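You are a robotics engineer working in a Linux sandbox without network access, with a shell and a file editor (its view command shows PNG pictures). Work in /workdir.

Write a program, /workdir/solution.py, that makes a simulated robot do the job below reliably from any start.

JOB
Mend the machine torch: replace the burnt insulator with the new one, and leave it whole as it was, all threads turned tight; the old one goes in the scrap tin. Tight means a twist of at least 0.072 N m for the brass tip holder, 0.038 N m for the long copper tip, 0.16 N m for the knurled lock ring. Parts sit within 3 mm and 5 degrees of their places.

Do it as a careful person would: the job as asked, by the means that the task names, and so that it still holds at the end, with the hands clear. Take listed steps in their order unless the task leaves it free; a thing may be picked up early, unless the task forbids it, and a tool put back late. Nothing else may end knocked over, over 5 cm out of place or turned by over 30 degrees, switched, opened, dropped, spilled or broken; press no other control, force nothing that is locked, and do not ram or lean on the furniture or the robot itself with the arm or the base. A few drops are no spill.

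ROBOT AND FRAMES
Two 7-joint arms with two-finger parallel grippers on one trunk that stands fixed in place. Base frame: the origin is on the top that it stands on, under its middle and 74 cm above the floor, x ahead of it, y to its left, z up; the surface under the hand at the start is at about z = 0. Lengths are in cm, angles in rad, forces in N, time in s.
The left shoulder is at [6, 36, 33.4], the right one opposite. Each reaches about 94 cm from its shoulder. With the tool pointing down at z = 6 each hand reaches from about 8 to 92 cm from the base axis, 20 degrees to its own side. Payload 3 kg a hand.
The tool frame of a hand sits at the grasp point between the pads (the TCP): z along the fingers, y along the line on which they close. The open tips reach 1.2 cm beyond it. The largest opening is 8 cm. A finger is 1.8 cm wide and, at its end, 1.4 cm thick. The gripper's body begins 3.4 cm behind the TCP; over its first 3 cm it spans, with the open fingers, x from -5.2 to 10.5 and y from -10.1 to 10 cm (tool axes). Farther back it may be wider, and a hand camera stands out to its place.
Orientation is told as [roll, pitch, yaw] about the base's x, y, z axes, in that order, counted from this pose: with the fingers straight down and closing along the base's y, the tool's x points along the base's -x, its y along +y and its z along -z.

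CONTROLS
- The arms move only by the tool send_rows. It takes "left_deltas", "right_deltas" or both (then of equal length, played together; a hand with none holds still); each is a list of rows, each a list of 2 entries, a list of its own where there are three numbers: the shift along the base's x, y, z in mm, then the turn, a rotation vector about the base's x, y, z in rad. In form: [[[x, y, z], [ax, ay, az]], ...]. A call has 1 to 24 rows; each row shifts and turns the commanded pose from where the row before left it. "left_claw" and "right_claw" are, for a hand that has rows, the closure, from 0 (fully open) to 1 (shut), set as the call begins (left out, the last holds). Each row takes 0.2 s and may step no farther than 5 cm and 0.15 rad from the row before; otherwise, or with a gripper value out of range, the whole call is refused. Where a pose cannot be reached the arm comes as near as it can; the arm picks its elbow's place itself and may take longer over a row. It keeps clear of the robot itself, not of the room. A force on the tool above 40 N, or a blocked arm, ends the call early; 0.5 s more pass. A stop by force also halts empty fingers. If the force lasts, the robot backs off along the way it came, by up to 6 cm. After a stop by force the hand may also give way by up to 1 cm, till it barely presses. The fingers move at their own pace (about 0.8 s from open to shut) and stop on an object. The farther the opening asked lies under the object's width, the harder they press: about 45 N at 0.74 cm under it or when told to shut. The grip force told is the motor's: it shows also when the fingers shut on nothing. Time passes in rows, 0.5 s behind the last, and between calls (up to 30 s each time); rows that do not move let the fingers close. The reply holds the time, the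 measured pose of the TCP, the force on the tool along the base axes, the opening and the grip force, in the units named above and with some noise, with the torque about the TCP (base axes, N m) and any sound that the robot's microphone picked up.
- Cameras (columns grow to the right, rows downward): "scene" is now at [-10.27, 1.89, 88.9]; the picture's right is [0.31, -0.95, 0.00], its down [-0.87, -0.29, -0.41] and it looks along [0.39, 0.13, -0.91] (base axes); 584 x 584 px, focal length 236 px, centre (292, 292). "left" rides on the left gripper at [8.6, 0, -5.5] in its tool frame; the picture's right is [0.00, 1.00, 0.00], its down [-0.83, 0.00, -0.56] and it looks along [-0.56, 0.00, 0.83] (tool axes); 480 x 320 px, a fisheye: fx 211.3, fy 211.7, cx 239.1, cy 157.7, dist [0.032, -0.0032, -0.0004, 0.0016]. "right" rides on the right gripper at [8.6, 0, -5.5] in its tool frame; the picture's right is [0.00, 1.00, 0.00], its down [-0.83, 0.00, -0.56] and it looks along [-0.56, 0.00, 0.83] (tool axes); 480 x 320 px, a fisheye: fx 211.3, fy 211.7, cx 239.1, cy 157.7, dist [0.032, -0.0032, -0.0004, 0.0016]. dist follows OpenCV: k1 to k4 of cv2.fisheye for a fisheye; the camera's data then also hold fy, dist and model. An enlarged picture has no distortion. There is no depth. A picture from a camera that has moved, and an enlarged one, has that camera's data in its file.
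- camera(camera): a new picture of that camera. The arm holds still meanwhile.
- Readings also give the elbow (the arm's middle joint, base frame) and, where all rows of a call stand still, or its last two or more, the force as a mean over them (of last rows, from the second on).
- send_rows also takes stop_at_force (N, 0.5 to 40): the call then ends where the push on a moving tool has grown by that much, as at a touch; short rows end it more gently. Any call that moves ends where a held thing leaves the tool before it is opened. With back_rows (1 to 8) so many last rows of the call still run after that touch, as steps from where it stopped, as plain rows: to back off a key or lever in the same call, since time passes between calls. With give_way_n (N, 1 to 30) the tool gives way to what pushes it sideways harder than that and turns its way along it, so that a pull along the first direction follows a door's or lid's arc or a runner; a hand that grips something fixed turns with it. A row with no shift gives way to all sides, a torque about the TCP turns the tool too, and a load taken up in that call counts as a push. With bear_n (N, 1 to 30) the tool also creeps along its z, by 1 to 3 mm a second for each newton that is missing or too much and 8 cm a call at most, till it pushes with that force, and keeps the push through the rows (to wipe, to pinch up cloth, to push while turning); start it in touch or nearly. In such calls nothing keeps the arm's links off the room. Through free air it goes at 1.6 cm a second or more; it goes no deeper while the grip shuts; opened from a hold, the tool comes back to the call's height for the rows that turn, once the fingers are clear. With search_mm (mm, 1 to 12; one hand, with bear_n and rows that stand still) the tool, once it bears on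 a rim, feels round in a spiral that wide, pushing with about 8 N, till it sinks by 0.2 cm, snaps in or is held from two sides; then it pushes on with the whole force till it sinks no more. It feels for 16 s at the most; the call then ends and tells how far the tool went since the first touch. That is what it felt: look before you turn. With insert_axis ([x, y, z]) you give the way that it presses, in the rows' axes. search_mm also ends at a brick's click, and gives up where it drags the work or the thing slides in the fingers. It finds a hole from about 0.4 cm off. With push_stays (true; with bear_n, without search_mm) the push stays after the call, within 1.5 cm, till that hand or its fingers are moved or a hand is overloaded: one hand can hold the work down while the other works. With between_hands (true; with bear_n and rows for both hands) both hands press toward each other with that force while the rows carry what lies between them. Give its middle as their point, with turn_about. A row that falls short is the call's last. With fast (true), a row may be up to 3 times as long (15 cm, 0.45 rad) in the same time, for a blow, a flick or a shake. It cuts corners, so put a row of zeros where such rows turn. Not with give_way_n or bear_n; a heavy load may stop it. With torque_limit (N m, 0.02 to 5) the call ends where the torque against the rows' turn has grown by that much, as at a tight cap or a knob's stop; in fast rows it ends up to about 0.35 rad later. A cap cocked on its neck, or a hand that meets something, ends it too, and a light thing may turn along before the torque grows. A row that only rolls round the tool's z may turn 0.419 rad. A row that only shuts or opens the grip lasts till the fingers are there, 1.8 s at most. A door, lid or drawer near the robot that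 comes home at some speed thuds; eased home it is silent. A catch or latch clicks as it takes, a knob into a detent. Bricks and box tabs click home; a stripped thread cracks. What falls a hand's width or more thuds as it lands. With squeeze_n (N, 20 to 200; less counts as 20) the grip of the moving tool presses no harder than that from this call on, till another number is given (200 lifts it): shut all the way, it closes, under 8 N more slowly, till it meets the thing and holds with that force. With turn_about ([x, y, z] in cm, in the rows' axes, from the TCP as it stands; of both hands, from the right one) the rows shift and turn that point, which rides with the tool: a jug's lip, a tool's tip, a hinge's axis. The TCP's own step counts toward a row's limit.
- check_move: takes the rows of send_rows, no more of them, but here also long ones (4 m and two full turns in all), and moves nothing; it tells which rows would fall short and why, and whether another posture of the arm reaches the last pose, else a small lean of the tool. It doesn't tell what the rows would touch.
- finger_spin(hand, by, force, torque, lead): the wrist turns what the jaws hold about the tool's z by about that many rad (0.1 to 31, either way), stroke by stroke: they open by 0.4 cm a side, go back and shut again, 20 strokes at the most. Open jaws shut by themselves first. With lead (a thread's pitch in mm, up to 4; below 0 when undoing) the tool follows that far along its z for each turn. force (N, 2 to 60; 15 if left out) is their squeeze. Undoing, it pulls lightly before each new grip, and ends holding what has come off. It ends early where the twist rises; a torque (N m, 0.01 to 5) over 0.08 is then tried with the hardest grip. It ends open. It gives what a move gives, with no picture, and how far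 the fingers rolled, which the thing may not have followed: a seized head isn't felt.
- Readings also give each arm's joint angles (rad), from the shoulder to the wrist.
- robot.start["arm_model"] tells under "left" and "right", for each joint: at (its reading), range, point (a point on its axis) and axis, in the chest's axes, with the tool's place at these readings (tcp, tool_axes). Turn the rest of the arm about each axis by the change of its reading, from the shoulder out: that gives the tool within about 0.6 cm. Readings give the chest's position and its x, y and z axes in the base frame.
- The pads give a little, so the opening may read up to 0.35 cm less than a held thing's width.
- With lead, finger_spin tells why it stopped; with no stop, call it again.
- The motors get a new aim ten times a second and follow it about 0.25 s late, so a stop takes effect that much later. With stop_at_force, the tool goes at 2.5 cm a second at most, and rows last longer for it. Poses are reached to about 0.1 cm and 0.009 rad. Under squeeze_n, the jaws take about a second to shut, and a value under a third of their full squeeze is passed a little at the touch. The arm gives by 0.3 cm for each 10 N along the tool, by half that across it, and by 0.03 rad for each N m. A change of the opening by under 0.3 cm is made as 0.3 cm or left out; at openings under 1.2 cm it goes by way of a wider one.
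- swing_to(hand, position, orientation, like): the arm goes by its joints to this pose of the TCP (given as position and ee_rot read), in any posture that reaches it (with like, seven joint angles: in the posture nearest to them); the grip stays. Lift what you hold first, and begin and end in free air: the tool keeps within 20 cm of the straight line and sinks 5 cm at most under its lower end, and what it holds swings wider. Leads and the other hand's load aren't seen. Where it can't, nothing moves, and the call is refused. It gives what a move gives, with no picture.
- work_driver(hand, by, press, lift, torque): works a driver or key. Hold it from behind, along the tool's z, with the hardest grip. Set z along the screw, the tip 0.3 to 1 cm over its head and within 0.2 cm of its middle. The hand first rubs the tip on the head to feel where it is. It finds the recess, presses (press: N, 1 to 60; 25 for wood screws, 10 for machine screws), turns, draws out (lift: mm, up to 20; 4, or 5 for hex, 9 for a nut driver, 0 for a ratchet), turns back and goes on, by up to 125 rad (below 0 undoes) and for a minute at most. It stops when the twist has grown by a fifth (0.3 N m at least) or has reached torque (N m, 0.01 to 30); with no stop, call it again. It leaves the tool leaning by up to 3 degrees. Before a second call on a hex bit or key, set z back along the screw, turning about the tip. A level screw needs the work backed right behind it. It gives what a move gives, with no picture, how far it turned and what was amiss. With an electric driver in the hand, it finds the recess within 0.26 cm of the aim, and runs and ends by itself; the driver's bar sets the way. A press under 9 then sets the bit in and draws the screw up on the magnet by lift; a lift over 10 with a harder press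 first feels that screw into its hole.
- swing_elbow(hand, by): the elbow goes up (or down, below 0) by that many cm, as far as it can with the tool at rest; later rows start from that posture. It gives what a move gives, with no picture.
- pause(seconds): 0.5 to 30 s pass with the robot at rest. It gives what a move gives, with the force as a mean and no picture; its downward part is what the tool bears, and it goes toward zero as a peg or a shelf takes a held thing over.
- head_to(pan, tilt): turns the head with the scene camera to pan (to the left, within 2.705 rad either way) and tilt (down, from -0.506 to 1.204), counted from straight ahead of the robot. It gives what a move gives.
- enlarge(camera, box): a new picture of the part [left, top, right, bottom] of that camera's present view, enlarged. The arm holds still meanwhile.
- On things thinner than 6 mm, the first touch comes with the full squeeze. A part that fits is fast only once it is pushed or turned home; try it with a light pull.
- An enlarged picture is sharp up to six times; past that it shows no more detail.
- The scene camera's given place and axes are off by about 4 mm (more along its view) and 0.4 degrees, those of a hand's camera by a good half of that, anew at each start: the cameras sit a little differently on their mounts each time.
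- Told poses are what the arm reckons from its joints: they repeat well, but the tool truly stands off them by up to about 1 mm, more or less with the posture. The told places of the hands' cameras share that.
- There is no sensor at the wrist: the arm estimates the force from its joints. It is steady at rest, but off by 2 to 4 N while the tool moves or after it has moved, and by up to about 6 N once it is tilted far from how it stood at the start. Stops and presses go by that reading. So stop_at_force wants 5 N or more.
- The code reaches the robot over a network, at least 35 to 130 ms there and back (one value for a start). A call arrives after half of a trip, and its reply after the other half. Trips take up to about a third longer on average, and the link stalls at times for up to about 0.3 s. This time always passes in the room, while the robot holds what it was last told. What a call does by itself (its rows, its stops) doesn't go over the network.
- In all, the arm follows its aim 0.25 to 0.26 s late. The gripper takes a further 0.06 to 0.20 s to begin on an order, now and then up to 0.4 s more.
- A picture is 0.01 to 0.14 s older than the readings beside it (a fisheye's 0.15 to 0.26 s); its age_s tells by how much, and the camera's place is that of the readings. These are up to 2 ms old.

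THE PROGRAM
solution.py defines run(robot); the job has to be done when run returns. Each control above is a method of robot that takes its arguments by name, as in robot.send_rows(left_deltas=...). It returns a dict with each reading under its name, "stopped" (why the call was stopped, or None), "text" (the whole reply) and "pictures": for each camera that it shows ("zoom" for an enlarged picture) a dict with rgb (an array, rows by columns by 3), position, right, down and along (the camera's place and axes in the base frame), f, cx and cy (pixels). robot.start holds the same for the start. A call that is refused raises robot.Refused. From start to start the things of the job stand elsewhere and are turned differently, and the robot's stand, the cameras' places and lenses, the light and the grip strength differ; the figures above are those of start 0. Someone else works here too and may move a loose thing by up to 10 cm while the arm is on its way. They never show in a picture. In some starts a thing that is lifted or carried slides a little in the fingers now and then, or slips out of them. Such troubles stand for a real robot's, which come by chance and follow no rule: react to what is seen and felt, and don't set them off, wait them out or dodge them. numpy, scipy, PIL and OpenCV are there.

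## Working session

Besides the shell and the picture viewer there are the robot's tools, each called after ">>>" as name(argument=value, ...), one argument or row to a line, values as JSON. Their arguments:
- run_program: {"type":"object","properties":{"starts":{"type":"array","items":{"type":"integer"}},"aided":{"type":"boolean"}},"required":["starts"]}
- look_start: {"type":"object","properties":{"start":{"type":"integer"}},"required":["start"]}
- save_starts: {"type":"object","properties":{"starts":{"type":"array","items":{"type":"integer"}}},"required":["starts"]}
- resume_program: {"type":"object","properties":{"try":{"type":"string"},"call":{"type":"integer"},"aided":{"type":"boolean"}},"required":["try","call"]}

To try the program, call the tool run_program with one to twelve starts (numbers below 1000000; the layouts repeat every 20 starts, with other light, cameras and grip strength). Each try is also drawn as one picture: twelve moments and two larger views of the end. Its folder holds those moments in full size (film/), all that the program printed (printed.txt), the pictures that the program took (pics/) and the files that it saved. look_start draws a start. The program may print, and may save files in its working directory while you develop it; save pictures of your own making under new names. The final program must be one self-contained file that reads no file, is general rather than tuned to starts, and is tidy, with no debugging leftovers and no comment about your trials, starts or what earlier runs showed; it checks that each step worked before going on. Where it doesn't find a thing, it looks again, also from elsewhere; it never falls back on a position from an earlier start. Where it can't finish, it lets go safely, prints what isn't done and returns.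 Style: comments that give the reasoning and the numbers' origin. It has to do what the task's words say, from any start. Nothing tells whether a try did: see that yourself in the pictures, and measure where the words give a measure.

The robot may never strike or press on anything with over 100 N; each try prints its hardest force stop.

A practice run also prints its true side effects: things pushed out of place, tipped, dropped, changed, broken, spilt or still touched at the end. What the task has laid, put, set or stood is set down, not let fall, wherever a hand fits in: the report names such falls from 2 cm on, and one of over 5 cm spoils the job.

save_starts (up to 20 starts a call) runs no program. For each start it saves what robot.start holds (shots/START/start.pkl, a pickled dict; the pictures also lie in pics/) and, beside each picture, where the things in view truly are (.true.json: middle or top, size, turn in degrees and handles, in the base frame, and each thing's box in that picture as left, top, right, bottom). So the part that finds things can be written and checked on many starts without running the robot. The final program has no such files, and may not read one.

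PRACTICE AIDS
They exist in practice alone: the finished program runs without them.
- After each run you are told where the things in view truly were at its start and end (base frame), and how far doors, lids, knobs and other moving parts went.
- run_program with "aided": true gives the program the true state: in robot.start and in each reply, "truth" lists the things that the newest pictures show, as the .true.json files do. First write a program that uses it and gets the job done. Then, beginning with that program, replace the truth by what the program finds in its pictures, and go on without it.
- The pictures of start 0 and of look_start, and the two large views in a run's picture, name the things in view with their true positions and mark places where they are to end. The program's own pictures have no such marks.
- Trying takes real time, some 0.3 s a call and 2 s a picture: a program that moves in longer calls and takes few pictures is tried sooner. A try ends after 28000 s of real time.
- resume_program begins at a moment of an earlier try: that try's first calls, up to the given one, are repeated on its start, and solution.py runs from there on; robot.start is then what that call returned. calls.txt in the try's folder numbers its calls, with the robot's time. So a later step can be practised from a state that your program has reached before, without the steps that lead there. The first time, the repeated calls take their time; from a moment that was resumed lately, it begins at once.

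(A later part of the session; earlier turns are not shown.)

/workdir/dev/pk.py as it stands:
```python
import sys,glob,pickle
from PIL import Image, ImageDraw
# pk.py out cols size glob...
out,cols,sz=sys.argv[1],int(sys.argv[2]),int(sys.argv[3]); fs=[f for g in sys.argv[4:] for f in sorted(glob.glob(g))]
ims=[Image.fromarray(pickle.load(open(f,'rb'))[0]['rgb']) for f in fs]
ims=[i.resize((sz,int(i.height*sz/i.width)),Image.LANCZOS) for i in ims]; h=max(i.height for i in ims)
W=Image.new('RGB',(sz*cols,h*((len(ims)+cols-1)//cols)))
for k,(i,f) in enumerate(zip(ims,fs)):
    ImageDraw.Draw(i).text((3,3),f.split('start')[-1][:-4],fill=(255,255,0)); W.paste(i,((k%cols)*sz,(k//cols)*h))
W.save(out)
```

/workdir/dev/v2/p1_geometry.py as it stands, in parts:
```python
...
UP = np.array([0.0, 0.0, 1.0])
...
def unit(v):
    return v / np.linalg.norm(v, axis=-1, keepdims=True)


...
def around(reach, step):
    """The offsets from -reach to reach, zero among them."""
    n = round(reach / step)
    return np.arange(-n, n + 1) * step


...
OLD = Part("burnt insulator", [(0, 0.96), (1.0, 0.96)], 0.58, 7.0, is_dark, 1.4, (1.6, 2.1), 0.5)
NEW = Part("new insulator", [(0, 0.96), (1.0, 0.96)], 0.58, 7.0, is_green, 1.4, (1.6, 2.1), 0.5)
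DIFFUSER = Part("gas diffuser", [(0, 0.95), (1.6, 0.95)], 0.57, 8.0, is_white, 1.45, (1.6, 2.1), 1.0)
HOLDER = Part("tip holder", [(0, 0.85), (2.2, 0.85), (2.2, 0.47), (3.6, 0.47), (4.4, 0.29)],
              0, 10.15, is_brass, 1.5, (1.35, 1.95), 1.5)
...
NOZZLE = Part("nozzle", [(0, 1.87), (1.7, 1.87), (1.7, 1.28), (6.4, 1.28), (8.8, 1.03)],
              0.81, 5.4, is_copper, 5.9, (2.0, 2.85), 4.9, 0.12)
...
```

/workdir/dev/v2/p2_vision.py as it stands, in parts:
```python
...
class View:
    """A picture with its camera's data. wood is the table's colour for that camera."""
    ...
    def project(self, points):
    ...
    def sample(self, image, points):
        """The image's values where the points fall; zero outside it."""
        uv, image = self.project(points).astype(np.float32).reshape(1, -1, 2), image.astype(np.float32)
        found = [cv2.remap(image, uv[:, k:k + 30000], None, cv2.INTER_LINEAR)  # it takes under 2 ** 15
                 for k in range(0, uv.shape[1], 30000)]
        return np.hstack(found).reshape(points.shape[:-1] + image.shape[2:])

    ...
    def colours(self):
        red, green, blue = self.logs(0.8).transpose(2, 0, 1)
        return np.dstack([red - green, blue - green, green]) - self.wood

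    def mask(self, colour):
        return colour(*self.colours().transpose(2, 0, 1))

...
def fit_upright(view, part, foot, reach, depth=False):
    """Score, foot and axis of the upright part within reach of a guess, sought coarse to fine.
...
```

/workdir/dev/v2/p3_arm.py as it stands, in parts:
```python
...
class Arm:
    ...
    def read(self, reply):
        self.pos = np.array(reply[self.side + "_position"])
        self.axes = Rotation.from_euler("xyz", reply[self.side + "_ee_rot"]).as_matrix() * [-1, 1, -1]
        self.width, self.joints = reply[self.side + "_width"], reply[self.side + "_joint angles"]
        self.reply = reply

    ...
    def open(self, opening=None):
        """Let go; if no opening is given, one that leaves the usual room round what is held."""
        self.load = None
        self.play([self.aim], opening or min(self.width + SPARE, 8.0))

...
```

```bash
cd /workdir && for s in 66 69 78; do echo "== $s"; awk '/insist take_off tip/{f=1} f' runs/027_start$s/log.txt | grep -E '^#' | cut -c1-150 | head -70; done
```

```text
== 66
# >> insist take_off tip
# >> lift_off tip
# >> undo tip holder
# >> engage tip holder 11.10
# stroke_ends tip holder -> (-1.48,-4.10)
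# lower 11.10 15 2.90 -> -0.01
# comes_free -> True
# >> park l l
# grips l tip [40.0,-10.0,1.5] L(0.00,0.00) -> ()
# grips l tip [40.0,-16.0,1.5] L(0.00,0.00) -> L[40.0,-16.0,1.5,-0.86,0.0]
# >> set_down l [40.0,-16.0,1.5,-0.86,0.0]
# SLIP tip holder [ 29.5 -12.8  15.   -1.4   0. ]
# !! set_down Setback the tip holder has slipped out of the fingers
# !! park Setback the tip holder has slipped out of the fingers
# >> recover tip
# >> search tip
# fit_upright tip [38.8,-10.0,0.0] 2.67 -> (0.14,[39.7,-9.51,0.0],[0.0,0.0,1.0])
# fit_fallen tip [38.8,-10.0,0.0] 2.67 -> (0.60,[40.97,-9.73,0.85],[-0.93,-0.36,-0.0])
# >> insist take_off gas
# >> lift_off gas
# !! lift_off Setback the left arm has no free way to [ 27. -12.  14.]
# >> recover gas
# >> search gas
# fit_upright gas [23.6,-7.2,1.0] 1.73 -> (0.36,[23.64,-7.06,1.0],[0.0,0.0,1.0])
# fit_fallen gas [23.6,-7.2,1.0] 1.73 -> (0.58,[22.47,-6.85,1.95],[1.0,0.0,-0.0])
# fit_upright gas [23.6,-16.8,1.0] 1.73 -> (0.40,[23.48,-15.98,1.0],[0.0,0.0,1.0])
# fit_fallen gas [23.6,-16.8,1.0] 1.73 -> (0.52,[24.07,-16.13,1.95],[-1.0,-0.01,-0.0])
# fit_upright gas [28.0,-10.0,2.7] 1.73 -> (0.24,[28.42,-9.78,2.7],[0.0,0.0,1.0])
# fit_fallen gas [28.0,-10.0,2.7] 1.73 -> (0.43,[28.6,-11.34,3.65],[0.77,0.64,-0.0])
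# fit_upright gas [23.6,-7.6,1.0] 1.73 -> (0.32,[23.64,-7.6,1.0],[0.0,0.0,1.0])
# fit_fallen gas [23.6,-7.6,1.0] 1.73 -> (0.54,[24.11,-7.33,1.95],[-1.0,-0.06,-0.0])
# fit_upright gas [23.6,-16.8,1.0] 1.73 -> (0.38,[23.51,-16.96,1.0],[0.0,0.0,1.0])
# fit_fallen gas [23.6,-16.8,1.0] 1.73 -> (0.55,[24.11,-16.99,1.95],[-1.0,0.06,-0.0])
# fit_upright gas [25.2,-14.0,2.7] 1.73 -> (0.26,[25.64,-13.71,2.7],[0.0,0.0,1.0])
# fit_fallen gas [25.2,-14.0,2.7] 1.73 -> (0.61,[26.38,-14.64,3.65],[-0.01,-1.0,-0.0])
# >> insist scrap burnt
# >> scrap burnt
# grips l burnt [22.68,15.42,1.8] -> ()
# grips r burnt [22.68,15.42,1.8] -> ([22.68,15.42,1.8,2.3,0.0])
# >> lift_off burnt
# !! lift_off Setback the left arm has no free way to [ 27. -12.  14.]
# !! scrap Setback the left arm has no free way to [ 27. -12.  14.]
# >> recover burnt
# >> search burnt
# fit_upright burnt [26.0,-8.4,1.0] 1.53 -> (0.19,[25.38,-6.58,1.0],[0.0,0.0,1.0])
# fit_fallen burnt [26.0,-8.4,1.0] 1.53 -> (0.34,[26.01,-10.37,1.96],[-0.14,0.99,-0.0])
# fit_upright burnt [20.4,21.2,0.4] 1.53 -> (0.28,[21.02,20.41,0.4],[0.0,0.0,1.0])
# fit_fallen burnt [20.4,21.2,0.4] 1.53 -> (0.59,[19.89,19.41,1.36],[-0.97,0.26,-0.0])
# fit_upright burnt [17.6,12.4,0.4] 1.53 -> (0.32,[17.99,12.16,0.4],[0.0,0.0,1.0])
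# fit_fallen burnt [17.6,12.4,0.4] 1.53 -> (0.53,[18.08,13.5,1.36],[-0.96,0.28,-0.0])
# fit_upright burnt [12.4,29.6,0.0] 1.53 -> (0.24,[11.2,28.2,0.0],[0.0,0.0,1.0])
# fit_fallen burnt [12.4,29.6,0.0] 1.53 -> (0.56,[13.65,30.6,0.96],[-1.0,-0.03,-0.0])
# fit_upright burnt [28.0,-8.0,1.0] 1.53 -> (0.21,[28.76,-8.56,1.0],[0.0,0.0,1.0])
# fit_fallen burnt [28.0,-8.0,1.0] 1.53 -> (0.51,[28.48,-8.48,1.96],[0.07,-1.0,-0.0])
# fit_upright burnt [46.4,54.8,0.0] 1.53 -> (0.25,[47.95,53.32,0.0],[0.0,0.0,1.0])
# fit_fallen burnt [46.4,54.8,0.0] 1.53 -> (0.22,[44.35,54.72,0.96],[0.96,0.29,-0.0])
# >> untwist
# fit_upright burnt [17.6,12.4,0.4] 1.53 -> (0.34,[16.82,12.24,0.4],[0.0,0.0,1.0])
# fit_fallen burnt [17.6,12.4,0.4] 1.53 -> (0.59,[16.84,10.92,1.36],[0.71,0.7,-0.0])
# fit_upright burnt [12.8,-46.4,0.0] 1.53 -> (0.17,[13.64,-47.78,0.0],[0.0,0.0,1.0])
# fit_fallen burnt [12.8,-46.4,0.0] 1.53 -> (0.35,[13.48,-45.21,0.96],[0.94,-0.34,-0.0])
# fit_upright burnt [12.4,-42.8,0.0] 1.53 -> (0.33,[11.72,-41.5,0.0],[0.0,0.0,1.0])
# fit_fallen burnt [12.4,-42.8,0.0] 1.53 -> (0.52,[11.94,-40.84,0.96],[0.91,-0.42,-0.0])
# fit_upright burnt [28.4,-16.4,1.0] 1.53 -> (0.35,[30.07,-16.34,1.0],[0.0,0.0,1.0])
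# fit_fallen burnt [28.4,-16.4,1.0] 1.53 -> (0.35,[29.22,-15.17,1.96],[-0.64,-0.77,-0.0])
# fit_upright burnt [19.2,18.0,0.4] 1.53 -> (0.14,[18.06,19.21,0.4],[0.0,0.0,1.0])
# fit_fallen burnt [19.2,18.0,0.4] 1.53 -> (0.53,[18.3,18.19,1.36],[0.98,-0.19,-0.0])
# fit_upright burnt [20.4,21.2,0.4] 1.53 -> (0.26,[20.9,20.49,0.4],[0.0,0.0,1.0])
# fit_fallen burnt [20.4,21.2,0.4] 1.53 -> (0.56,[20.03,19.08,1.36],[-0.99,0.14,-0.0])
# fit_upright burnt [20.8,21.2,0.4] 1.53 -> (0.28,[20.88,20.78,0.4],[0.0,0.0,1.0])
== 69
# >> insist take_off tip
# >> lift_off tip
# >> undo tip holder
# >> engage tip holder 11.10
# stroke_ends tip holder -> (-1.29,-3.91)
# lower 11.10 15 2.90 -> 0.01
# comes_free -> True
# >> park l l
# grips l tip [34.0,-16.0,1.5] L(0.00,0.00) -> L[34.0,-16.0,1.5,-1.08,0.0]
# >> set_down l [34.0,-16.0,1.5,-1.08,0.0]
# SLIP tip holder [ 34.  -16.    9.5  -1.1   0. ]
# lower 1.20 6 -> 2.80
# >> insist take_off gas
# >> lift_off gas
# !! lift_off Setback the left arm has no free way to [32. -2. 14.]
# >> recover gas
# >> search gas
# fit_upright gas [30.4,-3.6,2.7] 1.73 -> (0.23,[30.07,-3.63,2.7],[0.0,0.0,1.0])
# fit_fallen gas [30.4,-3.6,2.7] 1.73 -> (0.50,[32.15,-3.57,3.65],[-0.32,-0.95,-0.0])
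# fit_upright gas [30.4,-0.4,2.7] 1.73 -> (0.27,[30.14,-0.26,2.7],[0.0,0.0,1.0])
# fit_fallen gas [30.4,-0.4,2.7] 1.73 -> (0.61,[30.75,-1.06,3.65],[0.0,1.0,-0.0])
# >> insist scrap burnt
# >> scrap burnt
# grips l burnt [24.82,20.4,1.8] -> ()
# grips r burnt [24.82,20.4,1.8] -> ([24.82,20.4,1.8,2.3,0.0])
# >> lift_off burnt
# !! lift_off Setback the left arm has no free way to [32. -2. 14.]
# !! scrap Setback the left arm has no free way to [32. -2. 14.]
# >> recover burnt
# >> search burnt
# fit_upright burnt [9.6,26.8,0.0] 1.53 -> (0.07,[9.5,27.45,0.0],[0.0,0.0,1.0])
# fit_fallen burnt [9.6,26.8,0.0] 1.53 -> (0.09,[9.01,26.5,0.96],[-0.52,-0.85,-0.0])
# fit_upright burnt [14.4,-38.0,0.0] 1.53 -> (0.18,[13.48,-39.63,0.0],[0.0,0.0,1.0])
# fit_fallen burnt [14.4,-38.0,0.0] 1.53 -> (0.64,[13.43,-35.96,0.96],[-1.0,0.03,-0.0])
# >> scrap burnt
# grips l burnt [24.82,20.4,1.8] -> ()
# grips r burnt [24.82,20.4,1.8] -> ([24.82,20.4,1.8,2.3,0.0])
# >> move burnt r
# grips r burnt [12.93,-35.95,0.96] ((0.00,-0.52)) 6.25 None -> ()
# grips l burnt [12.93,-35.95,0.96] ((0.00,-0.52)) 6.25 None -> ()
# grips r burnt [12.93,-35.95,0.96] ((0.00,0.87)) 3.11 None -> ()
# grips l burnt [12.93,-35.95,0.96] ((0.00,0.87)) 3.11 None -> ()
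# grips r burnt [12.93,-35.95,0.96] ((0.00,0.00)) 6.25 None -> ()
# grips l burnt [12.93,-35.95,0.96] ((0.00,0.00)) 6.25 None -> ()
# grips r burnt [12.93,-35.95,0.96] ((0.00,0.00)) 6.25 None -> ()
# grips l burnt [12.93,-35.95,0.96] ((0.00,0.00)) 6.25 None -> ()
# grips r burnt [12.93,-35.95,0.96] ((0.00,0.00)) 4.68 2.70 -> ()
# grips l burnt [12.93,-35.95,0.96] ((0.00,0.00)) 4.68 2.70 -> ()
# grips r burnt [12.93,-35.95,0.96] ((0.00,0.00)) 7.83 2.70 -> ()
# grips l burnt [12.93,-35.95,0.96] ((0.00,0.00)) 7.83 2.70 -> ()
# grips r burnt [12.93,-35.95,0.96] ((0.00,0.00)) 3.11 None -> ()
# grips l burnt [12.93,-35.95,0.96] ((0.00,0.00)) 3.11 None -> ()
# grips r burnt [12.93,-35.95,0.96] ((0.00,0.44)) 6.25 None -> ()
# grips l burnt [12.93,-35.95,0.96] ((0.00,0.44)) 6.25 None -> ()
# grips r burnt [12.93,-35.95,0.96] ((0.00,0.44)) 4.68 2.70 -> ()
# grips l burnt [12.93,-35.95,0.96] ((0.00,0.44)) 4.68 2.70 -> ()
# grips r burnt [12.93,-35.95,0.96] ((0.00,0.44)) 7.83 2.70 -> ()
# grips l burnt [12.93,-35.95,0.96] ((0.00,0.44)) 7.83 2.70 -> ()
# grips r burnt [12.93,-35.95,0.96] ((0.00,0.44)) 3.11 None -> ()
# grips l burnt [12.93,-35.95,0.96] ((0.00,0.44)) 3.11 None -> ()
# grips r burnt [12.93,-35.95,0.96] ((0.00,-0.52)) 6.25 None -> ()
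# grips l burnt [12.93,-35.95,0.96] ((0.00,-0.52)) 6.25 None -> ()
# grips r burnt [12.93,-35.95,0.96] ((0.00,-0.52)) 4.68 2.70 -> ()
# grips l burnt [12.93,-35.95,0.96] ((0.00,-0.52)) 4.68 2.70 -> ()
# grips r burnt [12.93,-35.95,0.96] ((0.00,-0.52)) 7.83 2.70 -> ()
# grips l burnt [12.93,-35.95,0.96] ((0.00,-0.52)) 7.83 2.70 -> ()
# grips r burnt [12.93,-35.95,0.96] ((0.00,-0.52)) 3.11 None -> ()
# grips l burnt [12.93,-35.95,0.96] ((0.00,-0.52)) 3.11 None -> ()
# !! move Setback no hand can get at the burnt insulator
# !! scrap Setback no hand can get at the burnt insulator
== 78
# >> insist take_off tip
# >> lift_off tip
# >> undo tip holder
# >> engage tip holder 11.10
# stroke_ends tip holder -> (-1.33,-3.95)
# lower 11.10 15 2.90 -> 0.07
# comes_free -> True
# >> park l l
# grips l tip [31.0,-11.0,1.5] L(0.00,0.00) -> L[31.0,-11.0,1.5,-0.95,0.0]
# >> set_down l [31.0,-11.0,1.5,-0.95,0.0]
# SLIP tip holder [26.9  3.  15.  -1.3  0. ]
# !! set_down Setback the tip holder has slipped out of the fingers
# !! park Setback the tip holder has slipped out of the fingers
# >> recover tip
# >> search tip
# fit_upright tip [32.0,-2.8,0.0] 2.67 -> (0.24,[29.83,-1.92,0.0],[0.0,0.0,1.0])
# fit_fallen tip [32.0,-2.8,0.0] 2.67 -> (0.29,[30.19,-5.22,0.85],[0.05,1.0,-0.0])
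# fit_upright tip [32.4,-3.2,0.0] 2.67 -> (0.26,[29.82,-2.19,0.0],[0.0,0.0,1.0])
# fit_fallen tip [32.4,-3.2,0.0] 2.67 -> (0.59,[33.47,-1.86,0.85],[-0.53,-0.85,-0.0])
# fit_upright tip [32.4,-2.8,0.0] 2.67 -> (0.39,[30.26,-1.7,0.0],[0.0,0.0,1.0])
# fit_fallen tip [32.4,-2.8,0.0] 2.67 -> (0.68,[33.22,-1.6,0.85],[-0.53,-0.85,-0.0])
# >> insist take_off gas
# >> lift_off gas
# !! lift_off Setback the left arm has no free way to [27.  3. 14.]
# >> recover gas
# >> search gas
# fit_upright gas [23.6,7.6,1.0] 1.73 -> (0.33,[23.58,7.46,1.0],[0.0,0.0,1.0])
# fit_fallen gas [23.6,7.6,1.0] 1.73 -> (0.53,[24.05,7.65,1.95],[-1.0,-0.03,-0.0])
# fit_upright gas [23.6,-2.0,1.0] 1.73 -> (0.33,[23.34,-1.95,1.0],[0.0,0.0,1.0])
# fit_fallen gas [23.6,-2.0,1.0] 1.73 -> (0.56,[23.97,-1.99,1.95],[-1.0,0.06,-0.0])
# fit_upright gas [25.2,4.4,2.7] 1.73 -> (0.24,[25.2,4.64,2.7],[0.0,0.0,1.0])
# fit_fallen gas [25.2,4.4,2.7] 1.73 -> (0.54,[26.21,6.97,3.65],[0.07,-1.0,-0.0])
# fit_upright gas [23.6,-2.0,1.0] 1.73 -> (0.39,[23.47,-2.23,1.0],[0.0,0.0,1.0])
# fit_fallen gas [23.6,-2.0,1.0] 1.73 -> (0.58,[24.01,-2.4,1.95],[-1.0,0.01,-0.0])
# fit_upright gas [28.0,0.8,2.7] 1.73 -> (0.21,[27.36,1.73,2.7],[0.0,0.0,1.0])
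# fit_fallen gas [28.0,0.8,2.7] 1.73 -> (0.47,[28.65,2.43,3.65],[0.8,-0.61,-0.0])
# fit_upright gas [23.6,7.2,1.0] 1.73 -> (0.44,[23.44,6.76,1.0],[0.0,0.0,1.0])
# fit_fallen gas [23.6,7.2,1.0] 1.73 -> (0.54,[24.03,6.86,1.95],[-1.0,0.01,-0.0])
# >> untwist
# fit_upright gas [23.6,-1.6,1.0] 1.73 -> (0.47,[23.72,-1.95,1.0],[0.0,0.0,1.0])
# fit_fallen gas [23.6,-1.6,1.0] 1.73 -> (0.65,[24.39,-1.17,1.95],[-0.03,-1.0,-0.0])
# >> insist scrap burnt
# >> scrap burnt
# grips l burnt [25.5,32.25,1.8] -> ()
# grips r burnt [25.5,32.25,1.8] -> ([25.5,32.25,1.8,0.51,0.0])
# >> lift_off burnt
# !! lift_off Setback the left arm has no free way to [27.  3. 14.]
# !! scrap Setback the left arm has no free way to [27.  3. 14.]
# >> recover burnt
# >> search burnt
# fit_upright burnt [10.8,27.6,0.0] 1.53 -> (0.10,[9.49,27.56,0.0],[0.0,0.0,1.0])
# fit_fallen burnt [10.8,27.6,0.0] 1.53 -> (0.12,[9.49,27.39,0.96],[-0.5,-0.86,-0.0])
# fit_upright burnt [30.4,5.6,1.0] 1.53 -> (0.25,[30.11,7.3,1.0],[0.0,0.0,1.0])
# fit_fallen burnt [30.4,5.6,1.0] 1.53 -> (0.55,[28.42,5.51,1.96],[-0.06,1.0,-0.0])
# fit_upright burnt [26.0,38.4,0.4] 1.53 -> (0.20,[27.22,38.25,0.4],[0.0,0.0,1.0])
# fit_fallen burnt [26.0,38.4,0.4] 1.53 -> (0.25,[27.75,37.61,1.36],[0.04,-1.0,-0.0])
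# fit_upright burnt [16.0,20.4,0.0] 1.53 -> (0.10,[15.32,19.08,0.0],[0.0,0.0,1.0])
# fit_fallen burnt [16.0,20.4,0.0] 1.53 -> (0.15,[15.35,19.44,0.96],[-1.0,-0.05,-0.0])
# fit_upright burnt [26.4,7.2,1.0] 1.53 -> (0.23,[27.52,7.18,1.0],[0.0,0.0,1.0])
# fit_fallen burnt [26.4,7.2,1.0] 1.53 -> (0.57,[28.36,6.81,1.96],[-0.86,0.52,-0.0])
# fit_upright burnt [12.4,29.6,0.0] 1.53 -> (0.12,[10.76,27.92,0.0],[0.0,0.0,1.0])
# fit_fallen burnt [12.4,29.6,0.0] 1.53 -> (0.29,[14.47,31.31,0.96],[-1.0,-0.07,-0.0])
# fit_upright burnt [28.4,7.6,1.0] 1.53 -> (0.38,[30.18,7.58,1.0],[0.0,0.0,1.0])
# fit_fallen burnt [28.4,7.6,1.0] 1.53 -> (0.26,[29.43,7.49,1.96],[0.92,0.4,-0.0])
# fit_upright burnt [10.8,27.6,0.0] 1.53 -> (0.11,[9.59,27.65,0.0],[0.0,0.0,1.0])
# fit_fallen burnt [10.8,27.6,0.0] 1.53 -> (0.12,[9.34,27.01,0.96],[-0.15,-0.99,-0.0])
# fit_upright burnt [12.8,30.0,0.0] 1.53 -> (0.10,[11.8,29.3,0.0],[0.0,0.0,1.0])
# fit_fallen burnt [12.8,30.0,0.0] 1.53 -> (0.13,[10.82,31.89,0.96],[0.7,-0.72,-0.0])
# fit_upright burnt [28.0,7.2,1.0] 1.53 -> (0.26,[29.82,7.49,1.0],[0.0,0.0,1.0])
# fit_fallen burnt [28.0,7.2,1.0] 1.53 -> (0.48,[26.91,5.71,1.96],[0.46,-0.89,-0.0])
```

```bash
cd /workdir && awk '/ABSENT sits tip holder/{f=1} f' runs/027_start74/log.txt | grep -E '^# (fit_|ABSENT|>> (search|insist|recover))|enlarg' | cut -c1-130 | awk '/enlarg/{n=$1; next} {print n, $0}' | grep -v fit_upright | head -70
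```

```text
 # ABSENT sits tip holder
334 # fit_fallen gas [30.0,-8.4,2.7] 1.73 -> (0.49,[31.65,-8.55,3.65],[-0.56,-0.83,-0.0])
335 # fit_fallen gas [30.4,-5.2,2.7] 1.73 -> (0.40,[30.44,-5.76,3.65],[0.01,1.0,-0.0])
336 # fit_fallen gas [28.4,-2.4,1.0] 1.73 -> (0.58,[28.41,-2.66,1.95],[-0.02,1.0,-0.0])
340 # fit_fallen gas [30.4,-9.2,2.7] 1.73 -> (0.53,[32.08,-8.3,3.65],[0.03,-1.0,-0.0])
341 # fit_fallen gas [30.0,-6.0,2.7] 1.73 -> (0.47,[32.29,-7.32,3.65],[-0.5,0.87,-0.0])
342 # fit_fallen gas [28.4,-2.8,1.0] 1.73 -> (0.45,[28.95,-2.68,1.95],[-1.0,-0.02,-0.0])
348 # fit_fallen gas [28.8,-2.0,1.0] 1.73 -> (0.31,[30.66,-2.71,1.95],[0.11,-0.99,-0.0])
349 # fit_fallen gas [28.8,-11.2,1.0] 1.73 -> (0.45,[31.05,-11.05,1.95],[0.0,1.0,-0.0])
350 # fit_fallen gas [35.2,-2.0,1.0] 1.73 -> (0.54,[33.14,-4.3,1.95],[0.13,0.99,-0.0])
359 # fit_fallen gas [30.0,-8.4,2.7] 1.73 -> (0.35,[31.69,-10.93,3.65],[0.06,1.0,-0.0])
360 # fit_fallen gas [28.4,-2.4,1.0] 1.73 -> (0.52,[28.26,-0.97,1.95],[0.12,-0.99,-0.0])
361 # fit_fallen gas [30.0,-5.2,2.7] 1.73 -> (0.59,[29.82,-5.85,3.65],[0.09,1.0,-0.0])
365 # fit_fallen gas [33.2,-4.8,2.7] 1.73 -> (0.41,[33.74,-3.57,3.65],[-0.68,-0.73,-0.0])
366 # fit_fallen gas [30.0,-8.0,2.7] 1.73 -> (0.56,[31.02,-7.73,3.65],[0.84,0.55,-0.0])
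367 # fit_fallen gas [30.0,-4.8,2.7] 1.73 -> (0.35,[30.7,-4.07,3.65],[-1.0,-0.01,-0.0])
373 # fit_fallen gas [28.8,-2.4,1.0] 1.73 -> (0.58,[28.69,-1.08,1.95],[0.01,-1.0,-0.0])
374 # fit_fallen gas [35.2,-2.4,1.0] 1.73 -> (0.55,[35.14,-2.68,1.95],[0.0,1.0,-0.0])
375 # fit_fallen gas [28.8,-11.6,1.0] 1.73 -> (0.45,[29.49,-9.55,1.95],[-0.99,0.13,-0.0])
375 # ABSENT search gas diffuser [0.49, 0.4, 0.58, 0.53, 0.47, 0.45, 0.31, 0.45, 0.54, 0.35, 0.52, 0.59, 0.41, 0.56, 0.35, 0.58, 0.55,
375 # >> insist take_off gas
375 # >> recover gas
375 # >> search gas
400 # fit_fallen gas [30.0,-8.4,2.7] 1.73 -> (0.50,[31.63,-8.53,3.65],[-0.56,-0.83,-0.0])
401 # fit_fallen gas [30.4,-5.2,2.7] 1.73 -> (0.42,[29.77,-5.8,3.65],[0.01,1.0,-0.0])
402 # fit_fallen gas [28.4,-2.4,1.0] 1.73 -> (0.58,[28.39,-2.68,1.95],[-0.02,1.0,-0.0])
406 # fit_fallen gas [30.0,-6.0,2.7] 1.73 -> (0.47,[32.01,-5.68,3.65],[-0.42,0.91,-0.0])
407 # fit_fallen gas [30.0,-9.2,2.7] 1.73 -> (0.57,[30.7,-9.9,3.65],[-0.06,1.0,-0.0])
408 # fit_fallen gas [28.4,-2.8,1.0] 1.73 -> (0.48,[28.95,-2.67,1.95],[-1.0,-0.04,-0.0])
414 # fit_fallen gas [28.8,-2.0,1.0] 1.73 -> (0.26,[30.71,-2.65,1.95],[0.16,-0.99,-0.0])
415 # fit_fallen gas [28.8,-11.2,1.0] 1.73 -> (0.45,[30.59,-11.03,1.95],[0.0,1.0,-0.0])
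416 # fit_fallen gas [35.2,-2.0,1.0] 1.73 -> (0.53,[34.4,-1.05,1.95],[0.01,1.0,-0.0])
425 # fit_fallen gas [28.4,-11.6,1.0] 1.73 -> (0.47,[27.29,-11.57,1.95],[1.0,-0.01,-0.0])
426 # fit_fallen gas [28.4,-2.4,1.0] 1.73 -> (0.58,[28.38,-1.07,1.95],[0.1,-0.99,-0.0])
427 # fit_fallen gas [35.2,-2.4,1.0] 1.73 -> (0.58,[34.68,-1.07,1.95],[0.07,-1.0,-0.0])
431 # fit_fallen gas [30.0,-8.0,2.7] 1.73 -> (0.55,[31.13,-7.93,3.65],[0.83,0.56,-0.0])
432 # fit_fallen gas [30.0,-4.8,2.7] 1.73 -> (0.34,[30.75,-4.96,3.65],[-1.0,0.07,-0.0])
433 # fit_fallen gas [33.2,-4.8,2.7] 1.73 -> (0.37,[32.56,-4.71,3.65],[0.67,0.74,-0.0])
440 # fit_fallen gas [28.8,-2.4,1.0] 1.73 -> (0.57,[28.71,-2.71,1.95],[0.01,1.0,-0.0])
441 # fit_fallen gas [35.2,-2.4,1.0] 1.73 -> (0.56,[35.17,-2.72,1.95],[-0.01,1.0,-0.0])
442 # fit_fallen gas [28.8,-11.6,1.0] 1.73 -> (0.44,[29.6,-9.37,1.95],[-1.0,0.03,-0.0])
442 # ABSENT sits gas diffuser
461 # fit_fallen burnt [32.8,-11.6,1.0] 1.53 -> (0.51,[32.69,-9.27,1.96],[-0.56,-0.83,-0.0])
462 # fit_fallen burnt [41.6,19.6,0.4] 1.53 -> (0.49,[39.93,18.89,1.36],[-0.52,0.85,-0.0])
463 # fit_fallen burnt [28.4,-9.6,1.0] 1.53 -> (0.30,[29.61,-9.47,1.96],[0.66,0.75,-0.0])
467 # fit_fallen burnt [13.2,21.6,0.0] 1.53 -> (0.49,[14.47,23.67,0.96],[-1.0,-0.03,-0.0])
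468 # fit_fallen burnt [33.2,-3.2,1.0] 1.53 -> (0.52,[32.7,-5.35,1.96],[-0.42,0.91,-0.0])
469 # fit_fallen burnt [12.8,29.2,0.0] 1.53 -> (0.47,[14.7,30.46,0.96],[-1.0,-0.05,-0.0])
475 # fit_fallen burnt [11.2,28.0,0.0] 1.53 -> (0.11,[12.29,27.91,0.96],[-1.0,0.1,-0.0])
476 # fit_fallen burnt [12.0,-48.0,0.0] 1.53 -> (0.34,[14.16,-46.19,0.96],[-0.91,0.41,-0.0])
477 # fit_fallen burnt [30.8,-11.6,1.0] 1.53 -> (0.27,[31.09,-13.51,1.96],[0.02,1.0,-0.0])
486 # fit_fallen burnt [32.8,-11.2,1.0] 1.53 -> (0.56,[32.95,-8.85,1.96],[-0.32,-0.95,-0.0])
487 # fit_fallen burnt [28.4,-9.6,1.0] 1.53 -> (0.30,[29.6,-9.38,1.96],[0.53,0.85,-0.0])
488 # fit_fallen burnt [36.8,13.6,0.4] 1.53 -> (0.15,[36.7,13.28,1.36],[-0.96,-0.29,-0.0])
492 # fit_fallen burnt [28.4,-9.2,1.0] 1.53 -> (0.39,[29.47,-9.01,1.96],[-0.86,-0.52,-0.0])
493 # fit_fallen burnt [14.4,-35.2,0.0] 1.53 -> (0.70,[13.37,-35.62,0.96],[-1.0,0.05,-0.0])
494 # fit_fallen burnt [41.6,19.6,0.4] 1.53 -> (0.55,[39.84,20.15,1.36],[0.29,-0.96,-0.0])
500 # fit_fallen burnt [11.6,-45.2,0.0] 1.53 -> (0.24,[9.82,-43.14,0.96],[0.7,-0.72,-0.0])
501 # fit_fallen burnt [13.6,-40.0,0.0] 1.53 -> (0.60,[13.73,-38.72,0.96],[-0.91,0.41,-0.0])
502 # fit_fallen burnt [35.6,-6.8,1.0] 1.53 -> (0.51,[35.52,-6.54,1.96],[-1.0,-0.09,-0.0])
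502 # ABSENT search burnt insulator [0.51, 0.49, 0.3, 0.49, 0.52, 0.47, 0.13, 0.34, 0.27, 0.56, 0.3, 0.15, 0.42, 0.7, 0.55, 0.24, 0.6,
502 # >> insist scrap burnt
502 # >> recover burnt
547 # ABSENT sits burnt insulator
557 # >> insist put_on new
563 # >> recover new
563 # >> search new
584 # fit_fallen new [18.0,-13.6,0.0] 1.53 -> (0.39,[17.99,-13.62,0.96],[0.02,1.0,-0.0])
607 # >> insist put_on gas
607 # >> recover gas
```

```bash
cd /workdir && R=runs/027_start74; python dev/pk.py /tmp/a.png 6 260 $R/v33[3-6].pkl $R/v34[0189].pkl $R/v350.pkl $R/v40[0-2].pkl $R/v42[5-7].pkl $R/v46[1-3].pkl $R/v46[7-9].pkl $R/v49[2-4].pkl
```

```text
(no output)
```

View /tmp/a.png

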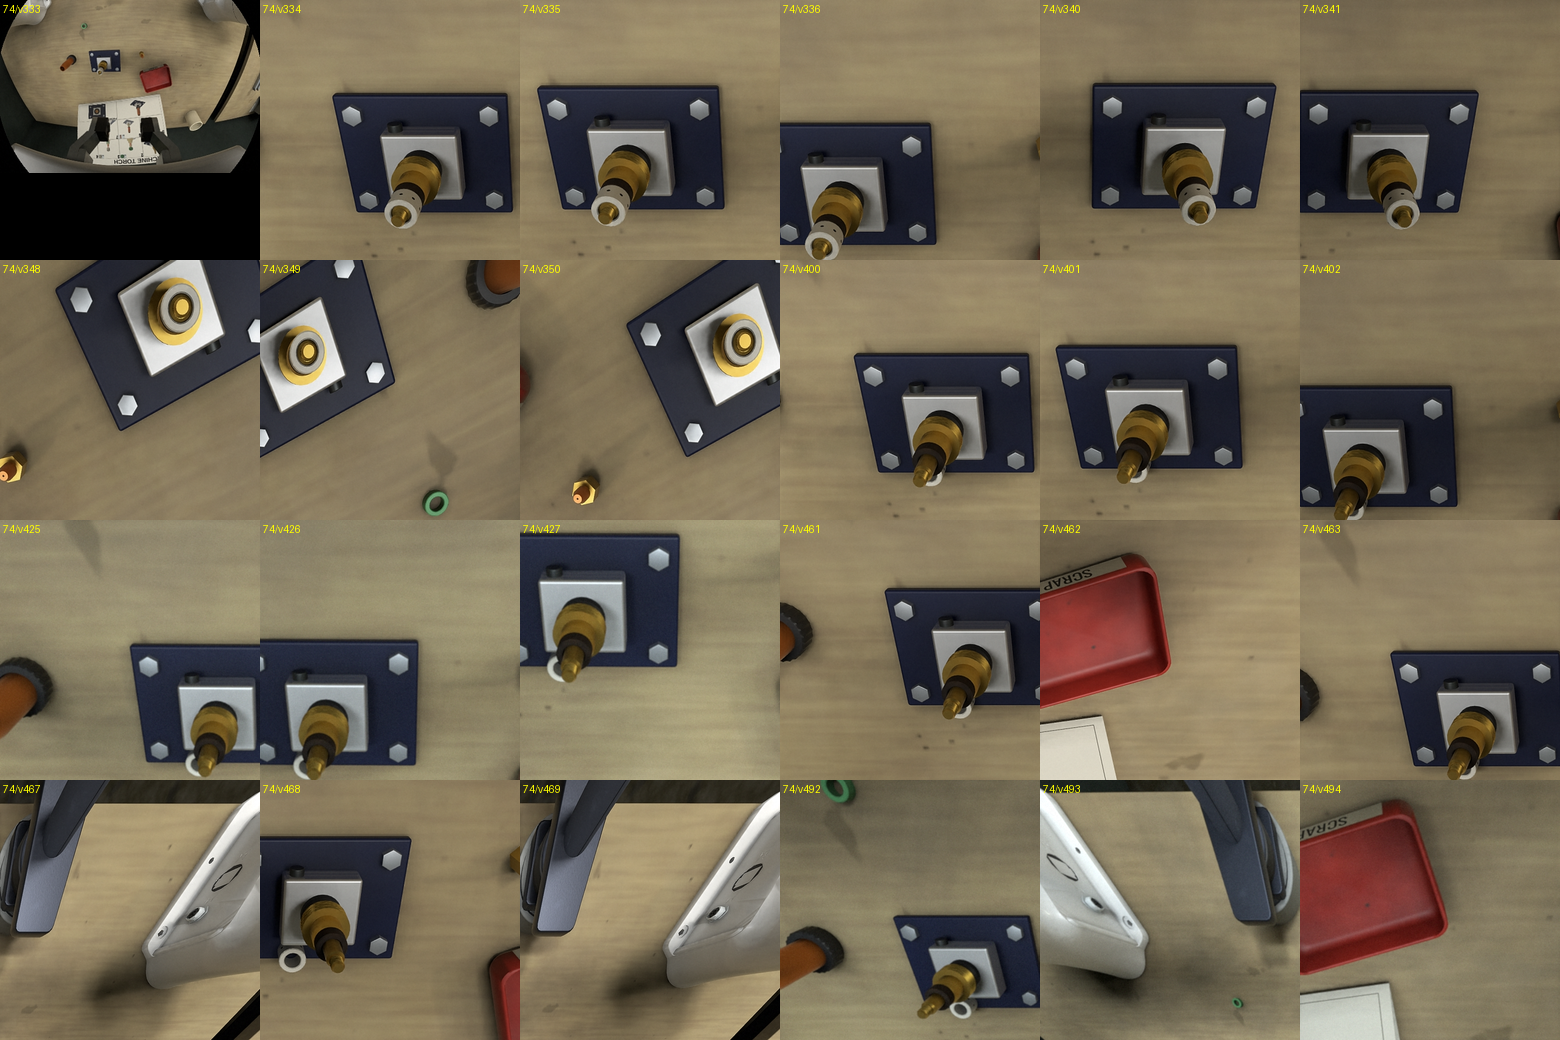

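```bash
cd /workdir
cat > /tmp/col.py <<'E'
import sys,pickle,glob,re,numpy as np
exec(open('/workdir/dev/p1_geometry.py').read()); exec(open('/workdir/dev/p2_vision.py').read())
def load(f):
    pic,pos,axes,w,truth,ee,wood=pickle.load(open(f,'rb'))
    return View(pic,axes@ee,wood),truth,pos
# colour of old insulator / diffuser in pictures in which they stand on the table or in the tin
for run in sorted(glob.glob('/workdir/runs/02[67]_*')):
    out=[]
    for f in sorted(glob.glob(run+'/v*.pkl')):
        v,t,pos=load(f)
        for k,P in (('old',OLD),('dif',DIFFUSER)):
            if k in t and t[k]['centre'][2]<3 and t[k]['tilt']<10 and pos[2]>20 and v.lens is None:
                c=np.array(t[k]['centre']); uv=v.project(c)
                if (uv>20).all() and (uv<np.array(v.rgb.shape[1::-1])-20).all():
                    out.append((f[-8:-4],k))
    print(run[-12:],out)
E
python /tmp/col.py; grep -n "left the tool" runs/026_*/log.txt | cut -c1-330
```

```text
/026_start41 []
/026_start42 []
/026_start43 []
/026_start45 []
/026_start46 []
/026_start47 []
/026_start48 []
/026_start53 []
/026_start54 []
/026_start55 []
/026_start57 []
/026_start58 []
/027_start60 []
/027_start62 []
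/027_start66 []
/027_start69 []
/027_start74 [('v400', 'dif'), ('v401', 'dif'), ('v402', 'dif'), ('v406', 'dif'), ('v407', 'dif'), ('v408', 'dif'), ('v415', 'dif'), ('v425', 'dif'), ('v426', 'dif'), ('v427', 'dif'), ('v431', 'dif'), ('v432', 'dif'), ('v433', 'dif'), ('v441', 'dif'), ('v442', 'dif'), ('v461', 'dif'), ('v463', 'dif'), ('v468', 'dif'), ('v477', 'dif'), ('v486', 'dif'), ('v487', 'dif'), ('v492', 'dif'), ('v502', 'dif'), ('v626', 'dif'), ('v627', 'dif'), ('v628', 'dif'), ('v632', 'dif'), ('v633', 'dif'), ('v634', 'dif'), ('v641', 'dif'), ('v651', 'dif'), ('v652', 'dif'), ('v653', 'dif'), ('v657', 'dif'), ('v658', 'dif'), ('v659', 'dif'), ('v667', 'dif'), ('v668', 'dif'), ('v678', 'dif'), ('v679', 'dif'), ('v680', 'dif'), ('v684', 'dif'), ('v685', 'dif'), ('v686', 'dif'), ('v695', 'dif'), ('v696', 'dif'), ('v697', 'dif'), ('v701', 'dif'), ('v702', 'dif'), ('v703', 'dif'), ('v710', 'dif'), ('v711', 'dif'), ('v720', 'dif'), ('v721', 'dif'), ('v722', 'dif'), ('v726', 'dif'), ('v727', 'dif'), ('v728', 'dif'), ('v744', 'dif'), ('v745', 'dif'), ('v746', 'dif'), ('v750', 'dif'), ('v751', 'dif'), ('v752', 'dif'), ('v768', 'dif'), ('v769', 'dif'), ('v770', 'dif'), ('v774', 'dif'), ('v775', 'dif'), ('v776', 'dif'), ('v783', 'dif'), ('v793', 'dif'), ('v794', 'dif'), ('v795', 'dif'), ('v799', 'dif'), ('v800', 'dif'), ('v801', 'dif'), ('v810', 'dif'), ('v811', 'dif'), ('v812', 'dif'), ('v816', 'dif'), ('v817', 'dif'), ('v818', 'dif'), ('v827', 'dif'), ('v828', 'dif'), ('v829', 'dif'), ('v833', 'dif'), ('v834', 'dif'), ('v835', 'dif'), ('v842', 'dif'), ('v844', 'dif'), ('v853', 'dif'), ('v854', 'dif'), ('v855', 'dif'), ('v859', 'dif'), ('v860', 'dif'), ('v861', 'dif')]
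/027_start78 []
runs/026_start45/log.txt:372:288 send_r l t567.1 p[35.16,-22.59,15.03] e[-0.002,-0.004,-0.355] F[-1.2,-0.9,-0.6] T[0.16,-0.35,-0.01] w1.34 g0.0 E[17,15,56] Q[1.1,0.5,0.0,1.8,-0.0,0.8,0.8]  heard: thud|stopped in row 6 (left hand): the held thing left the tool; the commanded pose is now the measured one new[35.9,-24.2,0.6] y91 t0
runs/026_start55/log.txt:415:322 send_r l t596.7 p[29.01,-20.9,14.3] e[0.0,0.0,0.438] F[-0.3,1.6,0.7] T[-0.16,-0.07,-0.08] w0.0 g0.1 E[4,13,56] Q[1.9,0.6,-0.7,2.0,0.5,0.8,1.3]  stopped in row 4 (left hand): the held thing left the tool; the commanded pose is now the measured one hol[28.8,-25.5,0.8] y38 t90 tip[29.9,-27.0,0.8] y3
```

```bash
cd /workdir && cat > /tmp/col2.py <<'E'
import sys,pickle,glob,re,numpy as np
exec(open('/workdir/dev/p1_geometry.py').read()); exec(open('/workdir/dev/p2_vision.py').read())
def load(f):
    pic,pos,axes,w,truth,ee,wood=pickle.load(open(f,'rb'))
    return View(pic,axes@ee,wood),truth,pos
def solid(part, points, axis):
    along = points @ axis
    across = np.linalg.norm(points - along[..., None] * axis, axis=-1)
    return (across < np.interp(along, *part.profile.T, left=0, right=0) - 0.03) & (across >= part.bore)
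def silhouette(part, foot, axis, eye):
    middle = axis * part.height / 2
    sight = unit(eye - foot - middle)
    u, v = np.linalg.svd(sight[None])[2][1:]
    steps = around(np.hypot(part.height / 2, part.radius) + 0.6, 0.2)
    rays = middle + steps[:, None, None, None] * u + steps[:, None, None] * v + steps[:, None] * sight
    hit = solid(part, rays, axis).any(-1)
    near, far = (cv2.dilate(hit.astype(np.uint8), np.ones((n, n))) for n in (3, 5))
    plane = rays[:, :, len(steps) // 2]
    return plane[hit], plane[far > near]
if __name__=='__main__':
  for k,P in (('old',OLD),('dif',DIFFUSER),('hol',HOLDER),('noz',NOZZLE),('new',NEW)):
    print(k)
    for run in sorted(glob.glob('/workdir/runs/02[67]_*')):
      res=[]
      for f in sorted(glob.glob(run+'/v*.pkl')):
        v,t,pos=load(f)
        if k in t and t[k]['tilt']<10 and pos[2]>(20 if k!='old' else 0) and (t[k]['centre'][2]<6 or k=='old'):
            c=np.array(t[k]['centre']); foot=c-UP*{'hol':1.1}.get(k,P.height/2); uv=v.project(c)
            if v.lens is None and (uv>30).all() and (uv<np.array(v.rgb.shape[1::-1])-30).all() and c[2]<6:
                s,foot,_=fit_upright(v,P,foot,0.6)
                if s<0.4: continue
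                i,o=silhouette(P,foot,UP,v.eye)
                col=np.median(v.sample(v.colours(),foot+i),0)
                m=v.mask(P.colour)
                res.append((f[-7:-4],round(float(s),2),col.round(2).tolist(),round(float(v.sample(m,foot+i).mean()),2),round(float(v.sample(m,foot+o).mean()),2)))
                if len(res)>=(1 if k=='new' else 3): break
      if res: print('  ',run[-2:],*res)
E
python /tmp/col2.py 2>&1 | cut -c1-220
```

```text
old
   41 ('222', 0.74, [0.05999999865889549, 0.11999999731779099, -1.840000033378601], 1.0, 1.0)
   42 ('232', 0.7, [0.10000000149011612, 0.07000000029802322, -1.9800000190734863], 1.0, 1.0)
   43 ('218', 0.63, [-0.019999999552965164, 0.1599999964237213, -2.4800000190734863], 1.0, 0.55) ('236', 0.79, [0.07000000029802322, 0.10999999940395355, -1.7100000381469727], 1.0, 1.0)
   45 ('241', 0.71, [0.03999999910593033, 0.07000000029802322, -1.9800000190734863], 1.0, 0.6) ('259', 0.79, [0.07999999821186066, 0.12999999523162842, -2.3299999237060547], 1.0, 1.0)
   47 ('217', 0.77, [0.07000000029802322, 0.05000000074505806, -2.0799999237060547], 1.0, 0.39) ('235', 0.8, [0.07999999821186066, 0.10999999940395355, -2.450000047683716], 1.0, 1.0)
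   53 ('215', 0.74, [0.10999999940395355, 0.07999999821186066, -2.0899999141693115], 1.0, 1.0)
   55 ('237', 0.7, [0.05999999865889549, 0.07000000029802322, -1.7300000190734863], 1.0, 0.44) ('255', 0.75, [0.07999999821186066, 0.10000000149011612, -1.6699999570846558], 1.0, 1.0)
   57 ('210', 0.77, [0.10000000149011612, 0.09000000357627869, -2.0299999713897705], 1.0, 1.0)
   74 ('547', 0.73, [0.07000000029802322, 0.09000000357627869, -1.8600000143051147], 1.0, 1.0)
dif
   74 ('401', 0.41, [0.11999999731779099, -0.49000000953674316, -0.7300000190734863], 0.13, 0.0) ('402', 0.44, [0.10999999940395355, -0.10000000149011612, -1.4500000476837158], 0.0, 0.07) ('406', 0.85, [-0.09000000357627
hol
   62 ('300', 0.67, [0.20999999344348907, -0.5899999737739563, -0.5799999833106995], 0.92, 0.0)
   74 ('350', 0.69, [0.15000000596046448, -0.4000000059604645, -0.5], 0.66, 0.0) ('416', 0.7, [0.1599999964237213, -0.41999998688697815, -0.5600000023841858], 0.68, 0.0) ('488', 0.68, [0.17000000178813934, -0.47999998927
noz
   55 ('327', 0.77, [0.38999998569488525, -0.3100000023841858, -0.6000000238418579], 0.59, 0.03)
   58 ('272', 0.8, [0.46000000834465027, -0.4099999964237213, -1.0199999809265137], 0.64, 0.02) ('293', 0.81, [0.46000000834465027, -0.44999998807907104, -0.8600000143051147], 0.65, 0.0) ('314', 0.81, [0.4600000083446502
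   62 ('206', 0.85, [0.4399999976158142, -0.4399999976158142, -0.8199999928474426], 0.63, 0.0)
   66 ('257', 0.82, [0.4000000059604645, -0.3400000035762787, -0.8500000238418579], 0.61, 0.02)
   69 ('154', 0.84, [0.4300000071525574, -0.41999998688697815, -0.9200000166893005], 0.64, 0.06)
   74 ('476', 0.85, [0.36000001430511475, -0.28999999165534973, -0.7200000286102295], 0.58, 0.02)
   78 ('192', 0.85, [0.44999998807907104, -0.4099999964237213, -1.0299999713897705], 0.62, 0.02)
new
   41 ('013', 0.87, [-0.5400000214576721, -0.1599999964237213, -0.4300000071525574], 0.98, 0.0)
   42 ('013', 0.89, [-0.4699999988079071, -0.07999999821186066, 0.14000000059604645], 0.92, 0.0)
   43 ('013', 0.85, [-0.5299999713897705, -0.15000000596046448, -0.07000000029802322], 0.91, 0.0)
   45 ('013', 0.86, [-0.5299999713897705, -0.15000000596046448, -0.12999999523162842], 0.93, 0.0)
   46 ('013', 0.84, [-0.5099999904632568, -0.15000000596046448, -0.11999999731779099], 0.96, 0.0)
   47 ('013', 0.86, [-0.49000000953674316, -0.10000000149011612, 0.07000000029802322], 0.92, 0.0)
   53 ('014', 0.86, [-0.5400000214576721, -0.18000000715255737, -0.4300000071525574], 0.99, 0.0)
   55 ('014', 0.86, [-0.5400000214576721, -0.1599999964237213, -0.27000001072883606], 0.97, 0.0)
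   57 ('013', 0.85, [-0.5, -0.10999999940395355, -0.05000000074505806], 0.95, 0.0)
   58 ('013', 0.87, [-0.5299999713897705, -0.10000000149011612, 0.2800000011920929], 0.96, 0.0)
   60 ('013', 0.88, [-0.47999998927116394, -0.07999999821186066, 0.11999999731779099], 0.94, 0.0)
   62 ('013', 0.88, [-0.4699999988079071, -0.07000000029802322, 0.10999999940395355], 0.93, 0.0)
   66 ('014', 0.84, [-0.5099999904632568, -0.1599999964237213, -0.17000000178813934], 0.96, 0.0)
   69 ('013', 0.86, [-0.5299999713897705, -0.1599999964237213, -0.25], 0.95, 0.0)
   74 ('014', 0.88, [-0.4699999988079071, -0.07000000029802322, 0.23999999463558197], 0.94, 0.0)
   78 ('013', 0.89, [-0.5199999809265137, -0.10000000149011612, 0.1899999976158142], 0.94, 0.0)
```

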